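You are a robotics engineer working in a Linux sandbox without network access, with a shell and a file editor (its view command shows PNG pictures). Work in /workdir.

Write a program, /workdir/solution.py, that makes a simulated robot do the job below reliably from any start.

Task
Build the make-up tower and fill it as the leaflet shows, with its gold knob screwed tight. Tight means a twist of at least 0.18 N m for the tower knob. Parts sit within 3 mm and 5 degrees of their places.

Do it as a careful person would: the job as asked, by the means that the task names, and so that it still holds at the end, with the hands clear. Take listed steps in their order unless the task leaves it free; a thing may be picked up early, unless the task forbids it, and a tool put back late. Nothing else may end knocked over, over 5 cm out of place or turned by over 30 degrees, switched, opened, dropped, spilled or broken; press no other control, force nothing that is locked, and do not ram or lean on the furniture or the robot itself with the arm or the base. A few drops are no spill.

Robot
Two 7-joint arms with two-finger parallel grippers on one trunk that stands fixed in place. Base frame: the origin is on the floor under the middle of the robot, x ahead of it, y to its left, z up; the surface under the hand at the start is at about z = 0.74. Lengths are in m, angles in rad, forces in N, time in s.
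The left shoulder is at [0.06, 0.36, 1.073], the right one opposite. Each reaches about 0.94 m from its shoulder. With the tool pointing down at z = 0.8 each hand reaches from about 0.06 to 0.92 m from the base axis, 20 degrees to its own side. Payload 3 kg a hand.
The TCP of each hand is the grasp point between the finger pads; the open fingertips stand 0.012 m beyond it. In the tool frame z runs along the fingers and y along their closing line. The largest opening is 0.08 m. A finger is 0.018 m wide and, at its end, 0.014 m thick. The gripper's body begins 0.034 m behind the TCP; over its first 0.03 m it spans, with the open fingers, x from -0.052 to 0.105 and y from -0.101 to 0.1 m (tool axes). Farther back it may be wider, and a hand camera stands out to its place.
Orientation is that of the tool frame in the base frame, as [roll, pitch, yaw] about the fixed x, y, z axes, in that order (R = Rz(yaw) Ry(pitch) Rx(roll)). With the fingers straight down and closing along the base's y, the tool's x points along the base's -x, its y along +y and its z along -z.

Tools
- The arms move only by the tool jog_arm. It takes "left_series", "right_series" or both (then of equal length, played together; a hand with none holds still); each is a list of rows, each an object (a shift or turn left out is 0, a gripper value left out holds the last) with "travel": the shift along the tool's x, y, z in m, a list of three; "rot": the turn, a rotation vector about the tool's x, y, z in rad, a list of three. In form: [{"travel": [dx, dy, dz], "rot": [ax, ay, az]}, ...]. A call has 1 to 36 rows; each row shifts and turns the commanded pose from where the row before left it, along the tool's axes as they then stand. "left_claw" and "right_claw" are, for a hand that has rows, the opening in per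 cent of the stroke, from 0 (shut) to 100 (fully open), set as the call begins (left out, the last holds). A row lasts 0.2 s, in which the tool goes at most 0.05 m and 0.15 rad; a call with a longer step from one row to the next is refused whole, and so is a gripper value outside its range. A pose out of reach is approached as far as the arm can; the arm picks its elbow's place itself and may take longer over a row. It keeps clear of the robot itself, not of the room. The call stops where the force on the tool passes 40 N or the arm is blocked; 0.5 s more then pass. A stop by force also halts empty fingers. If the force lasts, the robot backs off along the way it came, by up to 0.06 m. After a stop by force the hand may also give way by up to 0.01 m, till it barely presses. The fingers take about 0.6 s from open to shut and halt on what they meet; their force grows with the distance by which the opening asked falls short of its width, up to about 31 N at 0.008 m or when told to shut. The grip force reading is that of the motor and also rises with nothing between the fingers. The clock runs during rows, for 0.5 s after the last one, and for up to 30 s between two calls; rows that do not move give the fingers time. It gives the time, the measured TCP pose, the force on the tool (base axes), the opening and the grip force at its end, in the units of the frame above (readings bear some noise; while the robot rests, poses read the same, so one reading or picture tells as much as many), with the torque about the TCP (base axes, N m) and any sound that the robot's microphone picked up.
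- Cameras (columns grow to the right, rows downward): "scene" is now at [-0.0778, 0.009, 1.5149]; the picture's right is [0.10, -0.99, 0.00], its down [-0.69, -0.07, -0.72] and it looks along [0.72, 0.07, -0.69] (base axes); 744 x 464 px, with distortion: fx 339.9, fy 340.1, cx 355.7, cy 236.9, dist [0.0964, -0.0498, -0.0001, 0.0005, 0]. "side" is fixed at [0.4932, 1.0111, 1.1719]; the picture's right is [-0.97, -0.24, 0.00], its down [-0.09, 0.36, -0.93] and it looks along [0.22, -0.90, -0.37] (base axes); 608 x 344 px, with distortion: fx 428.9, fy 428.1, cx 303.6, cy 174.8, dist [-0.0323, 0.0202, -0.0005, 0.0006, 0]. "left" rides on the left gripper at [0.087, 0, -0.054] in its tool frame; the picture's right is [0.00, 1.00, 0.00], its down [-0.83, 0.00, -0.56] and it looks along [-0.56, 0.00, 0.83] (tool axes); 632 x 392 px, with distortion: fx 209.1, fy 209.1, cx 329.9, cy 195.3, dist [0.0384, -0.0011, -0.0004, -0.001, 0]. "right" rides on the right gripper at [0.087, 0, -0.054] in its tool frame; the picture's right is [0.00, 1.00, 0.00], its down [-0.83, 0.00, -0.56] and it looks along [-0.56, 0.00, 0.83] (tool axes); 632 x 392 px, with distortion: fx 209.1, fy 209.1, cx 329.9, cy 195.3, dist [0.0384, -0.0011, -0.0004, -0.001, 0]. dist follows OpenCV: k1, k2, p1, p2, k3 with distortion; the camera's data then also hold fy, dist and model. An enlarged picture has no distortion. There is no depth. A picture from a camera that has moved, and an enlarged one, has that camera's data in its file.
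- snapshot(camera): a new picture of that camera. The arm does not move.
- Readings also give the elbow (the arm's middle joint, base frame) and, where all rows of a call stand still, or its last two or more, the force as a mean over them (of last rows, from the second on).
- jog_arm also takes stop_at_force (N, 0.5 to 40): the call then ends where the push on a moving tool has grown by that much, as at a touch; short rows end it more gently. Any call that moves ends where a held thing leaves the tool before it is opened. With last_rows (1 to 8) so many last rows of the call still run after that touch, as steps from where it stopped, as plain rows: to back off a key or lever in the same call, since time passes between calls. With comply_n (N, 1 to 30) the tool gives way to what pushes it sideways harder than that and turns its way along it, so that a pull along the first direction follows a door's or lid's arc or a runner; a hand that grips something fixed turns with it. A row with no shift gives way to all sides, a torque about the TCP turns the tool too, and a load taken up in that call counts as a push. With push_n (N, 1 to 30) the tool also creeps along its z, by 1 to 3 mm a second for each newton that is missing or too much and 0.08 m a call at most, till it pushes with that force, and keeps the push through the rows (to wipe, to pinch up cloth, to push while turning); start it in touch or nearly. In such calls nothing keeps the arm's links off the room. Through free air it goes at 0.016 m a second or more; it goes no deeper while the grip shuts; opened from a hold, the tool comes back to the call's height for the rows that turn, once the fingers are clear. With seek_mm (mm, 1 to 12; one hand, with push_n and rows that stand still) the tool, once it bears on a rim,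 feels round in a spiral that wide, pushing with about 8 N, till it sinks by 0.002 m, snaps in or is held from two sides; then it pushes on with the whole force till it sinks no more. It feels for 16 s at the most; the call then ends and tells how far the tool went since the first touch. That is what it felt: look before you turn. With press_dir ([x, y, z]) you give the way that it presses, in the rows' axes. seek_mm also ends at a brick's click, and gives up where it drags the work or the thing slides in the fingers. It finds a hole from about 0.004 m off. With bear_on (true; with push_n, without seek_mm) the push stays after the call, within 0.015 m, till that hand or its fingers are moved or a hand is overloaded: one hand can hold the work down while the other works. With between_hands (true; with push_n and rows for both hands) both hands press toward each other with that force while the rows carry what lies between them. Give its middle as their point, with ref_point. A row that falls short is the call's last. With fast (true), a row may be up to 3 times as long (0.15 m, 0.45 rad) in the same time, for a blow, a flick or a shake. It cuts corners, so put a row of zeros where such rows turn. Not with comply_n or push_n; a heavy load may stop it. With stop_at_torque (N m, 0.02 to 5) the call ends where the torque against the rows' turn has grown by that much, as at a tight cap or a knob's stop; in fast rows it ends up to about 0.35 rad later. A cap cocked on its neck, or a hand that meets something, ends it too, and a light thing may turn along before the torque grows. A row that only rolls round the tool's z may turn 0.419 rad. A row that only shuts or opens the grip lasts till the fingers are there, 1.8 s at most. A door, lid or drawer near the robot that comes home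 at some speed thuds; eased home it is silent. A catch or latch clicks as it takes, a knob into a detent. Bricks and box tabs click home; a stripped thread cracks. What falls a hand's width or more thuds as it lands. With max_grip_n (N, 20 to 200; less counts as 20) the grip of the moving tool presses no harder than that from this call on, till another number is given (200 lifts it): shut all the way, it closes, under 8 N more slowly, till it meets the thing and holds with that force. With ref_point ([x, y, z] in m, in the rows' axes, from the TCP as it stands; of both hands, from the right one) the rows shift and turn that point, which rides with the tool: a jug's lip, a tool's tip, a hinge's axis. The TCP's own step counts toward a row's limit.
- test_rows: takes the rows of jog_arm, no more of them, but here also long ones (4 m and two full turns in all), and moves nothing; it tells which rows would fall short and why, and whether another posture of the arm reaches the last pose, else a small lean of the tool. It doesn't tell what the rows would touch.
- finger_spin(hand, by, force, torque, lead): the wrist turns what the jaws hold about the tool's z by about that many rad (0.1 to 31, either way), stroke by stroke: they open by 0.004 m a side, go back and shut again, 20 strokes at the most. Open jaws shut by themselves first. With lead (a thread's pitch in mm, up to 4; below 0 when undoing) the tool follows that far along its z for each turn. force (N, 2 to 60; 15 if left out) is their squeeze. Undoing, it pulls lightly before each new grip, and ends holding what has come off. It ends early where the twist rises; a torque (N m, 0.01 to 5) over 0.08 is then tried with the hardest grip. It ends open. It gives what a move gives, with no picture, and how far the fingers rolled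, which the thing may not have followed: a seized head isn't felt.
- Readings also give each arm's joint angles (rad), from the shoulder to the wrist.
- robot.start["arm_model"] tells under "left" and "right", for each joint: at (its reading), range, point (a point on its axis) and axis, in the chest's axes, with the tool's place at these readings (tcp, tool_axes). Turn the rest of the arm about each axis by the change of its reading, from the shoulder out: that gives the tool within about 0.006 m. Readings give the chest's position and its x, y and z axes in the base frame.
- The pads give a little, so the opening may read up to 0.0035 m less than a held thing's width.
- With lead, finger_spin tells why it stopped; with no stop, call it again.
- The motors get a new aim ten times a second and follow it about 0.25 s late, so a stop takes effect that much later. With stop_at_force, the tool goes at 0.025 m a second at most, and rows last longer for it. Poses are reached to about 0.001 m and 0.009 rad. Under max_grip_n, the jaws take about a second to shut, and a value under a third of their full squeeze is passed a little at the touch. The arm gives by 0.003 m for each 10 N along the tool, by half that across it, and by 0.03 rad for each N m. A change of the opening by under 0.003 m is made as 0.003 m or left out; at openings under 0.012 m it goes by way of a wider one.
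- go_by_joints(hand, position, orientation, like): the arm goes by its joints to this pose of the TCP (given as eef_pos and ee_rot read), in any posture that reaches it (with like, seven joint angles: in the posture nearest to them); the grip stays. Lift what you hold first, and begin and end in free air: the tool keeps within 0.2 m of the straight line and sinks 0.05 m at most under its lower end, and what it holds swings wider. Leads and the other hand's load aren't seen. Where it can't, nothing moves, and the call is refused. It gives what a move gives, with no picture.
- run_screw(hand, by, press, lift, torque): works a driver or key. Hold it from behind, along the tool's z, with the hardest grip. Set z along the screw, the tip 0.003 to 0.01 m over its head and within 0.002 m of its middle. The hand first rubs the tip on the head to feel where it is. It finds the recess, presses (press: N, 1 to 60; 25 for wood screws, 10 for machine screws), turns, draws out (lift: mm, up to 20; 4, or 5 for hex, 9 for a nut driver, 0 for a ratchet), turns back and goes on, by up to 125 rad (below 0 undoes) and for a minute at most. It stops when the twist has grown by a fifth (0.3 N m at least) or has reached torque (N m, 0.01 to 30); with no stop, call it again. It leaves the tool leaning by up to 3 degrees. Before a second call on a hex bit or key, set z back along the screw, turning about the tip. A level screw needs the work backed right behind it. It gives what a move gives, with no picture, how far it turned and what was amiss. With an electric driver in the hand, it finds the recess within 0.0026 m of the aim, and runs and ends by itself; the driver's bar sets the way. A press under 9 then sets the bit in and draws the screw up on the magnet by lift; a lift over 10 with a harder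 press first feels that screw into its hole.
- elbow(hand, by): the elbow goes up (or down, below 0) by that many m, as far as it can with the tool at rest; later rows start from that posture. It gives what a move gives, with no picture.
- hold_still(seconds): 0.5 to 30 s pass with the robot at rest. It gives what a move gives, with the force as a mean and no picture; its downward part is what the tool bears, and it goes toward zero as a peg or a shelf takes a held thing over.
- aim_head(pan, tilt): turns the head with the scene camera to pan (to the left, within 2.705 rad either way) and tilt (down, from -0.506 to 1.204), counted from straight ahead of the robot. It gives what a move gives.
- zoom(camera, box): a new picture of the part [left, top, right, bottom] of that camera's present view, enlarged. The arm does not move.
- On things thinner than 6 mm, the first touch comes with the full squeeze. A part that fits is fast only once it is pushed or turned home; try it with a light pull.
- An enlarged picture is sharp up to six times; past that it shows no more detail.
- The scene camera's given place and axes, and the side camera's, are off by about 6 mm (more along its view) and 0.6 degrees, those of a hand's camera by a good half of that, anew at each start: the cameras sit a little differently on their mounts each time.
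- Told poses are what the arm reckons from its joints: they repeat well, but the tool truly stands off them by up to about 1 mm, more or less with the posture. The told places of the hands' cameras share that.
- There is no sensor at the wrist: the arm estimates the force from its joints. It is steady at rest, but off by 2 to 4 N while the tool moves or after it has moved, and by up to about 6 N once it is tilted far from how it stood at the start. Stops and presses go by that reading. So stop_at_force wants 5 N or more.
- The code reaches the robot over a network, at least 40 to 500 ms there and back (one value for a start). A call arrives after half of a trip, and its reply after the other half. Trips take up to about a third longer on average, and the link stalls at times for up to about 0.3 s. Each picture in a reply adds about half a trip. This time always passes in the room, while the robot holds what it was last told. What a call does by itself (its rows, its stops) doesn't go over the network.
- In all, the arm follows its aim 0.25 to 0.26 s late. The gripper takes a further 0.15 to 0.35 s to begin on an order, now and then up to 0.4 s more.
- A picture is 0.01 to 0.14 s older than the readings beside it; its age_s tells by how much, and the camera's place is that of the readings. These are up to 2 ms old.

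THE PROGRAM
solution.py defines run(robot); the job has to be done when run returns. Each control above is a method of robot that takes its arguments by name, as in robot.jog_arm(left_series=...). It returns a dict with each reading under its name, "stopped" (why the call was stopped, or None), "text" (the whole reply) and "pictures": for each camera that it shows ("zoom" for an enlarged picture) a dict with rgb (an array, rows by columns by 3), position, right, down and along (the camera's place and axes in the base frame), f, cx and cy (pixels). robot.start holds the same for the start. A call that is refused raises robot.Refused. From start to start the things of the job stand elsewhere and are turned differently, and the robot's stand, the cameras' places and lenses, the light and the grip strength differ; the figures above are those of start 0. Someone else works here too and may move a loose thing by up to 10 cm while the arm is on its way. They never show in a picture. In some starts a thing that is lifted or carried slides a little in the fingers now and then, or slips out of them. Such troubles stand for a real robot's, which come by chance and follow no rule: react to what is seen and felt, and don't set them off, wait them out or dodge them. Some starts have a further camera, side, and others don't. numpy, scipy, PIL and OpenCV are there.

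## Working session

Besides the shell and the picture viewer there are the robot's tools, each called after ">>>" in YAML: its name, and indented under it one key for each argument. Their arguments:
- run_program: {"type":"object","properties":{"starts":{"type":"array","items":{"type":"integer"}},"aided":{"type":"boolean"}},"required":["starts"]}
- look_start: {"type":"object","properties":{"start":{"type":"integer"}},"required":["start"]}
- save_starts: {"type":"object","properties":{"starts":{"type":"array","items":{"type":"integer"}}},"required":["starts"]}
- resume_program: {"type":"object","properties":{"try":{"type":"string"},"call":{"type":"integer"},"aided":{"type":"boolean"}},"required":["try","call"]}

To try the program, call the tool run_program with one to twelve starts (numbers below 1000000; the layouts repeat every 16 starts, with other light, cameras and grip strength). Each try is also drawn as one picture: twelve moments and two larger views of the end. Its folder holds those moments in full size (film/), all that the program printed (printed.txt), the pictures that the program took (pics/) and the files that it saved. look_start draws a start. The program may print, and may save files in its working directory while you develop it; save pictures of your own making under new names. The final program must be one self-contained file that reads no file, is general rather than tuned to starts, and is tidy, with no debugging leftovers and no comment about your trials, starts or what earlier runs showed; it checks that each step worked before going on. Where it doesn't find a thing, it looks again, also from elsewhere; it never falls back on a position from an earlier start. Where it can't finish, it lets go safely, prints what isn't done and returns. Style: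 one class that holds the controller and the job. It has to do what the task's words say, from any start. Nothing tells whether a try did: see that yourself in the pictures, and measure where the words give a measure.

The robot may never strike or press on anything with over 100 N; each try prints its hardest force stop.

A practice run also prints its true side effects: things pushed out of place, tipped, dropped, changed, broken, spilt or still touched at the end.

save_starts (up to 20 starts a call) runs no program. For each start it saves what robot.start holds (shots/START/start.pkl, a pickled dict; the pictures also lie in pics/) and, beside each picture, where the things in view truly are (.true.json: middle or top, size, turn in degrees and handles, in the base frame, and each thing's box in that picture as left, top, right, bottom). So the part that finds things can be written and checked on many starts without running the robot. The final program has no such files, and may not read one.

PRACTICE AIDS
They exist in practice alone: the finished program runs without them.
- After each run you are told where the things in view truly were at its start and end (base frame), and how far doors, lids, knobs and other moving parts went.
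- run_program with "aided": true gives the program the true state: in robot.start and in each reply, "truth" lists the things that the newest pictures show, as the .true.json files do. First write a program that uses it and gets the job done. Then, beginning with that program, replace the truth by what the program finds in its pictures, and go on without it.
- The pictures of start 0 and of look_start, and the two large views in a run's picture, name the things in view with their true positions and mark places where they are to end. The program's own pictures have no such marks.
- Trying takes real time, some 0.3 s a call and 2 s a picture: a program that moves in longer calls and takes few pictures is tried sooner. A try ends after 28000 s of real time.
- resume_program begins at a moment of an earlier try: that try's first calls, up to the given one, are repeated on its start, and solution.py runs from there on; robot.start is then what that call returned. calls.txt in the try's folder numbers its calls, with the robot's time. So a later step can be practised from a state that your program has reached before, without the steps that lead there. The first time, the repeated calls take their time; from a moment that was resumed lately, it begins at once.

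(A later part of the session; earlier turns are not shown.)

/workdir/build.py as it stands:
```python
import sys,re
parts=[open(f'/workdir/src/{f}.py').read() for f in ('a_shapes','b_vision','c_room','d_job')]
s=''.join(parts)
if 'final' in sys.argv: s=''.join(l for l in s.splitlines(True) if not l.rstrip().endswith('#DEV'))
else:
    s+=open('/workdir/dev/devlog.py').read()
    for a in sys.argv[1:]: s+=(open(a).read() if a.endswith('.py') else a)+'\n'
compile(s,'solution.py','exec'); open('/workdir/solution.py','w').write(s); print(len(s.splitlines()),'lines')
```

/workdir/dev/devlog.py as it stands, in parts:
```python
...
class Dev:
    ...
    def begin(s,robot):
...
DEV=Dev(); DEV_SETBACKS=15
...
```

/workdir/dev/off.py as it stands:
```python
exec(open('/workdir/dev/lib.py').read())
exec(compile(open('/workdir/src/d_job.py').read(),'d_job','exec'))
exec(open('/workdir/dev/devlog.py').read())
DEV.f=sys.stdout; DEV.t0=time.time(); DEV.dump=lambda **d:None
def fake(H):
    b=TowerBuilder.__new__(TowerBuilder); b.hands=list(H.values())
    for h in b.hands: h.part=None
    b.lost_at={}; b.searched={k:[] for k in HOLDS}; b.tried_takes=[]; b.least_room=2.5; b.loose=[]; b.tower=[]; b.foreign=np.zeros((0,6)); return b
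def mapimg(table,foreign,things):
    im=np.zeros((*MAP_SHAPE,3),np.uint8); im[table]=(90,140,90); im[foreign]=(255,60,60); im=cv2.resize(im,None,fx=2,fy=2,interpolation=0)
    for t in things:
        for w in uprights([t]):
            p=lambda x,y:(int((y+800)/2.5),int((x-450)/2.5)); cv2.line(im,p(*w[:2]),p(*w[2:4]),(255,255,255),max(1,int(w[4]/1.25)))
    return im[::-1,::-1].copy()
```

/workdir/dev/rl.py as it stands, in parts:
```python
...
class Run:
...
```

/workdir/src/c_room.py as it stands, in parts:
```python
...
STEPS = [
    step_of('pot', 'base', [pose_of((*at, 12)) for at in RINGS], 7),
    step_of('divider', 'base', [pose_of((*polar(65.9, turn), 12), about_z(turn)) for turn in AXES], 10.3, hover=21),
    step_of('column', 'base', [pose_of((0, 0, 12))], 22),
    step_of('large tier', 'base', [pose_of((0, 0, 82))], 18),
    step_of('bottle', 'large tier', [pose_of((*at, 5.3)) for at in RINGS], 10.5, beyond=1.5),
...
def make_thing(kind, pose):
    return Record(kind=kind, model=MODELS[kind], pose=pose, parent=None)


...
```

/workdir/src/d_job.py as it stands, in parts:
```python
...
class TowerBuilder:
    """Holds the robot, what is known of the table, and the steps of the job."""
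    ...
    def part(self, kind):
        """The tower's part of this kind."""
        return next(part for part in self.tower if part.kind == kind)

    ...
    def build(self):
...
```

```bash
cd /workdir && cut -c1-330 runs/045_start105/log.txt | head -24; grep -n "jog l" runs/044_start105/log.txt | sed -n '/\[39[0-9]/p' | cut -c1-200
```

```text
[1 1018]   jog l 29 [ 580.  300. 1120.] err [-0.5  1.   0.6] [-1. -4.  4.] F [ 1.2  3.7 -0.2] gap 80.00 {'claw': 100.0} 
[2 1021]   jog r 6 [ 580. -300. 1120.] err [ 0.4  0.3 -0.2] [ 1. -1.  1.] F [ 0.  -2.4 -0.2] gap 80.00 {'claw': 100.0} 
[10 1029]   jog r 6 [ 440. -380. 1150.] err [-0.4 -0.5  0.3] [ 1. -3.  2.] F [ 2.2 -0.6 -0.8] gap 80.00 {'claw': 100.0} 
[11 1033]   jog l 17 [ 359. -273.  920.] err [-0.05  0.11  1.2 ] [2. 0. 1.] F [0.4 1.8 0.6] gap 80.00 {} 
[14 1037]   jog l 5 [ 385. -327.  890.] err [ 0.7  -0.45  0.7 ] [-2. -3.  3.] F [-0.9  2.9  2. ] gap 80.00 {} 
[17 1043]   jog l 14 [ 389. -336.  890.] err [-1.27  2.19  1.2 ] [  -4.    3. -396.] F [-1.3  1.5  1.3] gap 80.00 {} 
[17 1043] NOTE time: 1042.6 | left_eef_pos: [0.3877, -0.3338, 0.8912] | left_ee_rot: [3.137, -0.002, 0.838] | left_force: [-1.3, 1.5, 1.3] | left_moment: [-0.13, -0.31, 0.05] | left_finger_gap: 0.08 | left_gripper_force: 0.0 | left_joint angles: [1.3, 0.929, -0.271, 1.138, 0.237, 1.101, -1.278] | left_elbow: [0.1619, 0.076, 1.19
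[18 1046]   jog l 11 [ 385. -327.  890.] err [ 0.59 -0.11  0.1 ] [ 2. -4. 43.] F [-1.3  2.   0.5] gap 80.00 {} 
[18 1046] SETBACK the left hand was stopped on its way: out of reach
[20 1048]   jog l 18 [ 580.  300. 1120.] err [-193.  -622.6 -227.7] [   3.   -2. 1166.] F [-1.8  1.5  0.7] gap 80.00 {'claw': 100.0} 
[20 1048] NOTE time: 1047.9 | left_eef_pos: [0.387, -0.3226, 0.8923] | left_ee_rot: [-3.14, 0.003, 1.976] | left_force: [-1.8, 1.5, 0.7] | left_moment: [-0.14, -0.14, -0.12] | left_finger_gap: 0.08 | left_gripper_force: 0.0 | left_joint angles: [1.442, 0.927, -0.489, 1.211, 0.438, 1.101, -0.239] | left_elbow: [0.1359, 0.071, 1.2
[20 1048] SETBACK the left hand was stopped on its way: out of reach
[22 1050]   jog l 18 [ 580.  300. 1120.] err [-193.  -622.6 -227.8] [   3.   -2. 1166.] F [-1.6  1.4  0.9] gap 80.00 {'claw': 100.0} 
[22 1050] NOTE time: 1050.3 | left_eef_pos: [0.387, -0.3226, 0.8922] | left_ee_rot: [-3.14, 0.003, 1.976] | left_force: [-1.6, 1.4, 0.9] | left_moment: [-0.14, -0.13, -0.13] | left_finger_gap: 0.08 | left_gripper_force: 0.0 | left_joint angles: [1.442, 0.927, -0.489, 1.21, 0.436, 1.103, -0.239] | left_elbow: [0.1358, 0.071, 1.20
[22 1050] SETBACK the left hand was stopped on its way: out of reach
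[24 1053]   jog l 18 [ 580.  300. 1120.] err [-193.  -622.6 -227.8] [   3.   -2. 1166.] F [-1.6  1.3  0.5] gap 80.00 {'claw': 100.0} 
[24 1053] NOTE time: 1052.6 | left_eef_pos: [0.387, -0.3226, 0.8922] | left_ee_rot: [-3.14, 0.003, 1.976] | left_force: [-1.6, 1.3, 0.5] | left_moment: [-0.13, -0.12, -0.13] | left_finger_gap: 0.08 | left_gripper_force: 0.0 | left_joint angles: [1.442, 0.927, -0.489, 1.21, 0.436, 1.103, -0.239] | left_elbow: [0.1358, 0.071, 1.20
[24 1053] SETBACK the left hand was stopped on its way: out of reach
[26 1055]   jog l 18 [ 580.  300. 1120.] err [-193.  -622.6 -227.8] [   3.   -2. 1166.] F [-1.6  1.4  0.7] gap 80.00 {'claw': 100.0} 
[26 1055] NOTE time: 1054.9 | left_eef_pos: [0.387, -0.3226, 0.8922] | left_ee_rot: [-3.14, 0.003, 1.976] | left_force: [-1.6, 1.4, 0.7] | left_moment: [-0.14, -0.12, -0.13] | left_finger_gap: 0.08 | left_gripper_force: 0.1 | left_joint angles: [1.442, 0.927, -0.489, 1.21, 0.436, 1.103, -0.239] | left_elbow: [0.1358, 0.071, 1.20
[26 1055] SETBACK the left hand was stopped on its way: out of reach
[28 1057]   jog l 18 [ 580.  300. 1120.] err [-193.  -622.6 -227.8] [   3.   -2. 1166.] F [-1.7  1.4  0.6] gap 80.00 {'claw': 100.0} 
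[28 1057] NOTE time: 1057.3 | left_eef_pos: [0.387, -0.3226, 0.8922] | left_ee_rot: [-3.14, 0.003, 1.976] | left_force: [-1.7, 1.4, 0.6] | left_moment: [-0.13, -0.14, -0.13] | left_finger_gap: 0.08 | left_gripper_force: 0.1 | left_joint angles: [1.442, 0.927, -0.489, 1.21, 0.436, 1.103, -0.239] | left_elbow: [0.1358, 0.071, 1.20
[28 1057] SETBACK the left hand was stopped on its way: out of reach
288:[391 999]   jog l 14 [713. 317. 890.] err [ 0.39 -0.05 -0.13] [-4. -2.  5.] F [-1.   0.5  1.2] gap 80.00 {} 
291:[395 1006]   jog l 16 [713. 317. 900.] err [0.49 0.35 0.27] [0. 1. 4.] F [-1.   1.9  1.3] gap 80.00 {} 
297:[399 1046]   jog l 29 [ 580.  300. 1120.] err [0.3  0.8  0.07] [-2. -4.  4.] F [-1.4  2.6  0. ] gap 80.00 {'claw': 100.0} 
```

```bash
cd /workdir && grep NOTE runs/045_start105/log.txt | head -2 | sed 's/.*head pan/head pan/' | cut -c1-900; grep NOTE runs/045_start105/log.txt | head -2 | cut -c330-1400; wc -l /tmp/t52_c.txt; grep -v " ok " /tmp/t52_c.txt
```

```text
head pan, tilt: [0.211, 0.583]
head pan, tilt: [0.211, 0.583]
99] | left hand out of reach, approached as far as the arm can: row 11 (row 11: the arm would meet the other arm; short by 0.001 m and 0.122 rad) | right_eef_pos: [0.4401, -0.3802, 1.1505] | right_ee_rot: [-3.141, 0.001, 3.14] | right_force: [1.3, -3.9, 0.1] | right_moment: [0.43, 0.12, 0.22] | right_finger_gap: 0.08 | right_gripper_force: 0.0 | right_joint angles: [0.023, -0.567, -0.063, 2.416, -0.035, 1.29, -0.017] | right_elbow: [-0.04, -0.3681, 1.3839] | left joints allow a turn about the tool's z of: [0.0, -0.873] | chest position: [-0.0002, 0.0001, 1.0729] | chest axes: [[1.0, 0.0, 0.0], [0.0, 1.0, 0.0], [0.0, 0.0, 1.0]] | head pan, tilt: [0.211, 0.583]
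2049] | left hand out of reach, approached as far as the arm can: row 1 (row 1: the arm would meet the other arm; short by 0.012 m and 0.017 rad) | right_eef_pos: [0.44, -0.3802, 1.1505] | right_ee_rot: [-3.141, 0.001, 3.14] | right_force: [0.5, -2.7, -0.5] | right_moment: [0.13, 0.11, 0.02] | right_finger_gap: 0.08 | right_gripper_force: 0.0 | right_joint angles: [0.023, -0.567, -0.063, 2.416, -0.035, 1.29, -0.017] | right_elbow: [-0.04, -0.3681, 1.3839] | left joints allow a turn about the tool's z of: [3.665, -0.349] | chest position: [-0.0002, 0.0001, 1.0729] | chest axes: [[1.0, 0.0, 0.0], [0.0, 1.0, 0.0], [0.0, 0.0, 1.0]] | head pan, tilt: [0.211, 0.583]
232 /tmp/t52_c.txt
('pot', '101.3') FAIL 1 [944. -23. 761.] r282 1.55 there is no way to take the pot to i 17s
```

```bash
cd /workdir && cat > dev/mkresume.py <<'E'
# writes dev/resume2.py: goes on from a setback of an earlier try with what was known there
exec(open('/workdir/dev/rl.py').read())
import base64
r=Run(sys.argv[1]); e=[e for e in r.L if e['tag']=='state'][int(sys.argv[2])]; S=dict(loose=e['loose'],tower=e['tower'],hands={})
for x in r.L:
    for v in x.get('views',[]): S['hands'][v['hand']]=(v['mount'],v['colour'])
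open('/workdir/dev/resume2.py','w').write(f'''
def run(robot):
    import base64
    S=pickle.loads(base64.b64decode({base64.b64encode(pickle.dumps(S))!r}))
    start=dict(robot.hold_still(seconds=0.5)); start['pictures']={{n:robot.snapshot(camera=n)['pictures'][n] for n in ('left','right')}}
    start['arm_model']={{'left': {{'point': [[0.06, 0.36, 0.0]]}}, 'right': {{'point': [[0.06, -0.36, 0.0]]}}}}
    robot.start=start; DEV.begin(robot); b=TowerBuilder(robot)
    for h in b.hands: h.mount,h.table_colour=S['hands'][h.name]; h.calibrated=True; h.easy_joints=[0.12,-0.14,0.1,2.35,0,0.9,0.2]
    b.loose=[make_thing(*t) for t in S['loose']]; b.tower=[make_thing(*t) for t in S['tower']]
    for t in b.tower[1:]: t.parent=b.part([s.parent for s in ALL_STEPS if s.kind==t.kind][0])
    b.tower_has_moved=bool(b.tower); b.build()
ALL_STEPS=list(STEPS)
''')
print('call',e['call'])
E
python dev/mkresume.py 044_start105 3 && python build.py dev/resume2.py "STEPS=STEPS[:2]; TowerBuilder.inspect=lambda s:None; DEV_SETBACKS=5"
```

```text
call 398
2358 lines
```

>>> resume_program:
  try: "044_start105"
  call: 398

```text
start 105: the program ran to its end; ended at 2448 s after 529 calls; force stops 0; side effects: none; picture: runs/046_start105/film.png
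truly, at the start (base frame, m): tower base middle [0.803, 0.048, 0.757], turned -81.0 degrees; cream pot middle [0.824, 0.466, 0.76], turned -9.0 degrees; divider middle [0.668, 0.475, 0.771], turned -5.0 degrees; cream pot middle [0.571, 0.347, 0.76], turned -4.0 degrees; divider middle [0.665, 0.44, 0.771], turned -5.0 degrees; cream pot middle [0.707, 0.291, 0.76], turned -102.0 degrees; divider middle [0.662, 0.405, 0.771], turned -5.0 degrees; cream pot middle [0.621, 0.169, 0.76], turned -53.0 degrees; divider middle [0.659, 0.37, 0.771], turned -5.0 degrees; tower column middle [0.643, -0.141, 0.784], turned 57.0 degrees; large tier middle [0.84, 0.295, 0.791], turned -90.0 degrees; small tier middle [0.813, -0.231, 0.755], turned 118.0 degrees; serum bottle middle [0.7, -0.264, 0.767], turned 54.0 degrees; black lipstick middle [0.695, -0.337, 0.774], turned 178.0 degrees; serum bottle middle [0.627, -0.315, 0.767], turned 80.0 degrees; black lipstick middle [0.74, -0.34, 0.774], turned 75.0 degrees
truly, at the end (base frame, m): tower base middle [0.672, 0.007, 0.757], turned 180.0 degrees; cream pot middle [0.718, -0.039, 0.772], turned -28.0 degrees; divider middle [0.672, -0.058, 0.775], turned -90.0 degrees; cream pot middle [0.719, 0.054, 0.772], turned -123.0 degrees; divider middle [0.606, 0.008, 0.775], turned 0.0 degrees; cream pot middle [0.625, -0.04, 0.772], turned 153.0 degrees; divider middle [0.673, 0.074, 0.775], turned -90.0 degrees; cream pot middle [0.625, 0.053, 0.772], turned -38.0 degrees; divider middle [0.738, 0.008, 0.775], turned 180.0 degrees; tower column middle [0.643, -0.141, 0.784], turned 57.0 degrees; large tier middle [0.802, 0.249, 0.791], turned -90.0 degrees; small tier middle [0.813, -0.231, 0.755], turned 118.0 degrees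; serum bottle middle [0.7, -0.264, 0.767], turned 54.0 degrees; black lipstick middle [0.695, -0.337, 0.774], turned 178.0 degrees; serum bottle middle [0.627, -0.315, 0.767], turned 80.0 degrees; black lipstick middle [0.74, -0.34, 0.774], turned 75.0 degrees
Setback: the divider has slipped out of the fingers.
Setback: the left hand was stopped on its way down: stopped in row 12 (left hand): the force on the tool changed by as much as was asked; the commanded pose now lies on the row's line, as far along as the tool got.
Setback: the divider is not where it was.
Setback: the divider has slipped out of the fingers.
Not done: 1 x column not in place, 1 x large tier not in place, 4 x bottle not in place, 1 x small tier not in place, 1 x knob not in place, 4 x lipstick not in place.
```

```bash
cd /workdir && grep -E "PICK|SETBACK|NOTE|survey|stopped" runs/046_start105/log.txt | grep -v "stopped in row.*PRESS" | cut -c1-235 | head -80; wc -l /tmp/t52_c.txt; grep -v " ok " /tmp/t52_c.txt;  awk 'NF>17' /tmp/t52_c.txt | grep " ok " | cut -c1-220
```

```text
[7 1022] survey tower 0.65 0.71 0.9 lar73/73 (73/73) sma70/81 (70/81) rac59/100 (65/46) -38/53|-69/32|-44/79 -63/39|-71/39|-34/58 -66/48|-73/69|-34/76 -67/38|-70/21|-57/62 col73/87 (72/86) lip60/76 lip48/79 lip53/73 lip44/74 (44/73) bo
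[21 1064] NOTE twists [] base [673.05   7.23 740.5 ] -90.08
[21 1064 real 72] PICK divider left [673.  73. 752.] -> [678. 602. 740.] h 24 y leans 0.00 0.00 tools 0.00 0.00 cost 8.99 tilt 0.00 yaws -1.57 -0.00
[43 1128]   jog l 17 [699. 603. 761.] err [ 0.3   0.3  16.53] [ 2.  2. -4.] F [-0.1  1.   0.9] gap 4.00 {'orce': 10} stopped in row 12 (left hand): the force on the tool changed by as much as was asked; the commanded pose now lies on t
[59 1153] NOTE fallen divider [636.  85. 781.] -> [631.2 100.2 764.8] axis [ 0.17 -0.69  0.7 ] col 0.83 sup 0.86 358
[59 1153 real 165] PICK divider left [631. 100. 765.] -> [847. 477. 742.] h 32 x leans 0.79 1.27 tools 0.50 0.13 cost 40.38 tilt 1.14 yaws -1.66 -2.36
[74 1209]   jog l 13 [823. 453. 761.] err [0.72 0.12 6.82] [ 1. -1.  5.] F [-1.2  1.3  0.1] gap 18.00 {'orce': 9} stopped in row 12 (left hand): the held thing left the tool; the commanded pose is now the measured one
[74 1209] SETBACK the divider has slipped out of the fingers
[84 1223] survey tower 0.66 0.77 1.2 lar75/78 (76/78) sma70/80 (71/78) rac58/100 (69/55) -38/54|-69/30|-44/86 -62/35|-71/45|-34/51 -66/53|-73/62|-34/76 -65/41|-70/14|-59/61 div75/87 div68/45 col71/86 (70/84) lip63/69 lip50/79 lip56/70 
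[97 1264] NOTE fallen divider [819. 458. 762.] -> [851.  481.6 743.1] axis [-0.68 -0.73 -0.01] col 0.83 sup 0.80 380
[97 1264 real 277] PICK divider left [693. 338. 742.] -> [822. 612. 755.] h 20 x leans 1.55 1.87 tools 0.10 0.23 cost 35.33 tilt 1.65 yaws -0.80 -2.36
[116 1325]   jog l 13 [805. 595. 745.] err [ 0.29  0.59 11.28] [-1. -2. -2.] F [-1.1  0.7  0.6] gap 68.80 {'orce': 10} stopped in row 11 (left hand): the force on the tool changed by as much as was asked; the commanded pose now lies on
[130 1351] NOTE fallen divider [808. 598. 745.] -> [823.3 613.9 743.3] axis [-0.7  -0.71 -0.01] col 0.86 sup 0.83 377
[130 1351 real 349] PICK divider left [851. 482. 743.] -> [808. 468. 740.] h 32 x leans 1.58 0.00 tools 0.50 1.08 cost 13.40 tilt 1.08 yaws 0.82 1.96
[149 1406]   jog l 13 [802. 480. 755.] err [ 0.34  1.44 14.94] [-3.  6.  1.] F [-3.1  2.1  0.8] gap 68.80 {'orce': 10} stopped in row 8 (left hand): the force on the tool changed by as much as was asked; the commanded pose now lies on 
[165 1434] NOTE fallen divider [808. 469. 762.] -> [807.1 468.  741.3] axis [-0.01  0.    1.  ] col 0.56 sup 0.89 369
[165 1434 real 418] PICK divider left [823. 614. 743.] -> [818. 588. 740.] h 32 x leans 1.58 0.00 tools 0.50 1.08 cost 14.59 tilt 1.08 yaws 0.79 -1.57
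[182 1486]   jog l 13 [818. 574. 774.] err [ 0.6   0.24 18.61] [-5. -8.  1.] F [-3.   0.8  2. ] gap 68.80 {'orce': 9} stopped in row 12 (left hand): the force on the tool changed by as much as was asked; the commanded pose now lies on 
[182 1486] SETBACK the left hand was stopped on its way down: stopped in row 12 (left hand): the force on the tool changed by as much as was asked; the commanded pose now lies on the row's line, as far along as the tool got
[189 1504] survey tower 0.55 0.83 1.8 lar69/91 (69/91) sma70/87 (70/86) (rac12/0) (div26/0) col58/86 (58/86) lip44/86 lip49/76 lip45/76 lip33/83 (34/82) bot69/90 bot60/89 bot60/88 bot60/87 (60/87) kno68/78 (68/77) missing {'rack': 1, '
[193 1518] survey tower 0.65 0.78 2.0 lar74/85 (75/85) sma76/86 (76/86) col62/89 (61/89) lip44/87 lip49/73 lip45/75 lip25/87 (25/87) bot69/90 bot72/87 bot60/90 bot60/87 (60/87) kno54/84 (54/83) missing {'rack': 1, 'divider': 2}
[197 1539] survey tower 0.67 0.77 1.8 lar76/87 (76/87) sma77/86 (78/86) (rac12/39) col61/92 (60/92) lip55/77 lip56/76 lip44/86 lip16/91 (16/91) bot72/89 bot69/90 bot71/87 bot65/90 (65/89) kno59/86 (59/85) missing {'rack': 1, 'divider':
[201 1572] survey tower 0.65 0.76 1.5 lar76/88 (76/87) sma77/85 (77/84) (rac12/39) col66/93 (66/92) lip56/78 lip49/85 lip56/73 lip30/88 (29/88) bot71/91 bot70/86 bot69/87 bot66/88 (66/87) kno63/86 (62/86) missing {'rack': 1, 'divider':
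[212 1630]   jog l 13 [810. 585. 748.] err [1.24 0.84 6.86] [-2. -7. -0.] F [-1.   1.5  2.4] gap 68.80 {'orce': 10} stopped in row 13 (left hand): the force on the tool changed by as much as was asked; the commanded pose now lies on th
[227 1653] NOTE fallen divider [814. 588. 740.] -> [828.  604.  743.4] axis [-0.71 -0.71 -0.01] col 0.86 sup 0.74 378
[234 1673] survey tower 0.71 0.77 0.8 lar79/78 (78/77) sma71/81 (70/81) rac83/100 (83/100) -44/51|-70/26|-45/61 -62/38|-71/52|-34/44 -66/41|-73/54|-34/68 -68/34|-70/17|-60/67 div77/84 div40/82 (40/81) col73/91 (73/90) lip64/74 lip56/77
[234 1673 real 725] PICK divider left [828. 604. 743.] -> [818. 588. 740.] h 32 x leans 1.58 0.00 tools 0.50 1.08 cost 17.73 tilt 1.08 yaws 0.79 -1.57
[254 1736]   jog l 13 [817. 575. 755.] err [ 0.4   0.27 15.66] [ 3.  9. -1.] F [-2.2  0.4 -2.1] gap 68.80 {'orce': 10} stopped in row 9 (left hand): the force on the tool changed by as much as was asked; the commanded pose now lies on 
[269 1764] NOTE fallen divider [818. 588. 763.] -> [818.  588.2 741.2] axis [-0.  0.  1.] col 0.59 sup 0.89 381
[269 1764 real 799] PICK divider left [808. 469. 740.] -> [673.  73. 752.] h 24 y leans 0.00 0.00 tools 0.00 0.00 cost 2.95 tilt 0.00 yaws 0.39 -1.57
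[277 1787] SETBACK the divider is not where it was
[287 1799] survey tower 0.75 0.78 0.8 lar78/84 (78/83) sma68/82 (68/81) rac82/100 (82/100) -36/53|-69/28|-40/63 -62/28|-71/38|-34/80 -66/37|-73/49|-34/76 -68/31|-70/17|-57/54 div76/85 div73/86 col72/90 (70/89) lip63/69 lip55/75 lip48/8
[297 1836] survey tower 0.71 0.75 0.7 lar77/78 (77/78) sma72/83 (72/82) rac82/100 (82/100) -36/53|-69/28|-40/63 -62/28|-71/38|-34/80 -66/37|-73/49|-34/76 -68/31|-70/17|-57/54 div76/85 div73/86 col74/85 (74/85) lip63/69 lip47/81 lip48/8
[307 1892] survey tower 0.72 0.74 0.5 lar77/80 (77/80) sma73/81 (73/81) rac79/94 (79/94) -86/13|-81/26|-87/9 -86/35|-77/46|-87/37 -85/37|-81/40|-89/42 -85/49|-82/49|-88/40 div87/91 div73/85 col73/88 (73/87) lip61/75 lip54/76 lip48/80 l
[317 1939] survey tower 0.70 0.72 0.5 lar79/78 (79/78) sma74/81 (74/81) rac87/91 (86/91) -88/32|-84/41|-91/39 -88/47|-86/47|-90/51 -87/50|-88/43|-90/41 -89/55|-89/49|-89/45 div89/86 div83/88 col75/84 (74/84) lip54/82 lip60/75 lip56/76 
[330 1992] NOTE fallen divider [813. 442. 755.] -> [805.8 467.5 742.6] axis [ 0.38 -0.93  0.  ] col 0.85 sup 0.77 376
[330 1992 real 1142] PICK divider left [806. 468. 743.] -> [762. 549. 755.] h 20 x leans 1.57 1.87 tools 0.10 0.20 cost 35.49 tilt 1.67 yaws -1.18 -1.57
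[348 2059]   jog l 13 [762. 525. 745.] err [ 0.4   0.55 14.67] [ 4. -2. -1.] F [-0.6  1.7  1.3] gap 68.80 {'orce': 10} stopped in row 8 (left hand): the force on the tool changed by as much as was asked; the commanded pose now lies on 
[362 2083] NOTE fallen divider [763. 528. 748.] -> [762.9 551.4 743.4] axis [ 0.01 -1.   -0.02] col 0.86 sup 0.76 376
[362 2083 real 1221] PICK divider left [763. 551. 743.] -> [828. 452. 740.] h 32 x leans 1.59 0.00 tools 0.90 0.69 cost 13.12 tilt 0.69 yaws -1.56 -0.79
[373 2119]   jog l 32 [818. 462. 890.] err [-55.26  54.26 -22.6 ] [ -79. 1504.  869.] F [-2.1  0.4 -0.5] gap 48.80 {} stopped in row 12 (left hand): the held thing left the tool; the commanded pose is now the measured one
[373 2119] SETBACK the divider has slipped out of the fingers
[383 2132] survey tower 0.72 0.73 0.4 lar77/76 (77/76) sma69/80 (69/80) rac83/100 (83/100) -40/61|-69/34|-45/65 -63/43|-71/30|-34/63 -66/38|-73/52|-34/70 -67/35|-70/21|-58/50 div77/85 div74/86 div66/41 (65/41) col75/86 (74/86) lip63/72
[396 2177] NOTE fallen divider [747. 520. 762.] -> [766.  555.1 742.7] axis [-0.07 -1.   -0.  ] col 0.84 sup 0.79 368
[396 2177 real 1313] PICK divider left [766. 555. 743.] -> [768. 398. 740.] h 32 x leans 1.57 0.00 tools 0.50 1.07 cost 13.91 tilt 1.07 yaws 1.50 1.57
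[416 2234]   jog l 13 [768. 410. 755.] err [ 0.7   0.46 15.01] [ 1.  1. -3.] F [-1.7  2.8  2. ] gap 68.80 {'orce': 10} stopped in row 8 (left hand): the force on the tool changed by as much as was asked; the commanded pose now lies on 
[432 2262] NOTE fallen divider [768. 398. 762.] -> [768.8 397.4 740.9] axis [-0.01  0.01  1.  ] col 0.56 sup 0.81 371
[432 2262 real 1382] PICK divider left [769. 397. 740.] -> [673.  73. 752.] h 24 y leans 0.00 0.00 tools 0.00 0.00 cost 2.87 tilt 0.00 yaws 0.00 -1.57
[454 2318]   jog l 15 [673.  73. 785.] err [0.69 0.16 4.29] [-3.  0.  2.] F [-1.6  1.3  1.6] gap 4.00 {'orce': 10} stopped in row 15 (left hand): the force on the tool changed by as much as was asked; the commanded pose now lies on the
[461 2326 real 1438] PICK divider left [679. 603. 740.] -> [607.   8. 753.] h 24 y leans 0.00 0.00 tools 0.00 0.00 cost 3.96 tilt 0.00 yaws 0.01 -0.00
[491 2382 real 1493] PICK divider left [819. 589. 740.] -> [739.   7. 753.] h 24 y leans 0.00 0.00 tools 0.20 0.20 cost 4.84 tilt 0.20 yaws 0.01 -0.00
432 /tmp/t52_c.txt
('pot', '101.3') FAIL 1 [944. -23. 761.] r282 1.55 there is no way to take the pot to i 17s
('small tier', '96.19') FAIL 2 [ 628. -178.  764.] r237 3.14 there is no way to take the small ti 2s
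('small tier', '96.20') FAIL 1 [ 663. -254.  764.] r312 3.14 there is no way to take the small ti 3s
('lipstick', '98.25') OFF 1 [536. -93. 750.] r185 1.57 
('small tier', '99.19') FAIL 1 [ 707. -160.  764.] r157 3.13 there is no way to take the small ti 2s
('small tier', '99.20') FAIL 1 [ 840. -123.  764.] r204 3.14 there is no way to take the small ti 4s
('bottle', '93.18') FAIL 1 [ 897. -271.  753.] r387 1.57 there is no way to take the bottle t 18s
('bottle', '92.15') FAIL 1 [ 671. -186.  753.] r193 1.57 bot*> bot*> bot*> bot*> bot*> bot*> SLOW 200s
('divider', '102.4') ok 1 [601. 407. 742.] r379 1.57 div*> div*> div*> div*> div*> div*> div*> div*> div*> div*> div* 87s
('divider', '102.5') ok 1 [612. 176. 742.] r150 1.57 div*> div*> div*> div*> div*> div*> div*> div*> div*> div*> div*> div*> div* 130s
('divider', '102.6') ok 1 [635. 211. 742.] r180 1.57 div*> div*> div*> div*> div*> div*> div*> div*> div*> div* 98s
('divider', '102.8') ok 1 [652. 459. 759.] r427 1.57 div*> div*> div*> div*> div*> div*> div*> div*> div*> div*> div* 92s
('divider', '102.9') ok 1 [679. 464. 759.] r432 1.26 div*> div*> div*> div*> div*> div*> div*> div*> div*> div*> div*> div* 102s
('divider', '102.10') ok 1 [641. 284. 742.] r252 1.57 div*> div*> div*> div*> div*> div*> div*> div*> div* 61s
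('divider', '102.11') ok 1 [702. 414. 742.] r384 1.57 div*> div*> div*> div*> div*> div*> div*> div*> div*> div* 70s
('small tier', '91.19') ok 2 [ 732. -163.  759.] r198 0.26 sma*> sma* lip> lip*> lip*> lip* 11s
('small tier', '91.20') ok 2 [ 717. -166.  761.] r196 0.30 sma*> sma* lip> lip*> lip*> lip* 10s
('column', '93.12') ok 2 [ 665. -149.  756.] r181 1.57 lip> col*> col*> col* bot*> bot*> bot* 13s
```

```bash
cd /workdir && ls && ls bak dev && wc -l src/* && cat build.py
```

```text
bak
build.py
dev
mont.py
pics
runs
shots
solution.py
src
start0
bak:
src_016
src_017b
src_021
src_023
src_025
src_026
src_028
src_028b
src_030
src_031
src_032
src_033
src_044

dev:
base_fit.pkl
data.py
devlog.py
dg.py
drops.py
e1.py
e2.py
e3.py
e4.py
e5.py
e6.py
e7.py
e8.py
e9.py
eng.py
explib.py
fall.py
fall2.py
falls.pkl
falls2.pkl
fardrop.py
flip.py
g0.py
g1.py
g2.py
g3.py
g4.py
lib.py
mkresume.py
mounts.pkl
off.py
rake.py
resume.py
resume2.py
rl.py
slips.py
sub.py
t1.py
t10.py
t11.py
t12.py
t13.py
t14.py
t15.py
t16.py
t17.py
t18.py
t19.py
t2.py
t20.py
t21.py
t22.py
t23.py
t24.py
t25.py
t26.py
t27.py
t28.py
t29.py
t3.py
t30.py
t31.py
t32.py
t33.py
t34.py
t35.py
t36.py
t37.py
t38.py
t39.py
t3b.py
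t4.py
t40.py
t41.py
t42.py
t43.py
t44.py
t45.py
t46.py
t47.py
t48.py
t49.py
t5.py
t50.py
t51.py
t52.py
t53.py
t54.py
t55.py
t56.py
t57.py
t58.py
t59.py
t6.py
t60.py
t61.py
t7.py
t8.py
t9.py
undef.py
vm.py
world0.pkl
world1.pkl
world10.pkl
world11.pkl
world12.pkl
world13.pkl
world14.pkl
world15.pkl
world2.pkl
world3.pkl
world4.pkl
world5.pkl
world6.pkl
world7.pkl
world8.pkl
world9.pkl
   320 src/a_shapes.py
   552 src/b_vision.py
   469 src/c_room.py
   948 src/d_job.py
  2289 total
import sys,re
parts=[open(f'/workdir/src/{f}.py').read() for f in ('a_shapes','b_vision','c_room','d_job')]
s=''.join(parts)
if 'final' in sys.argv: s=''.join(l for l in s.splitlines(True) if not l.rstrip().endswith('#DEV'))
else:
    s+=open('/workdir/dev/devlog.py').read()
    for a in sys.argv[1:]: s+=(open(a).read() if a.endswith('.py') else a)+'\n'
compile(s,'solution.py','exec'); open('/workdir/solution.py','w').write(s); print(len(s.splitlines()),'lines')
```

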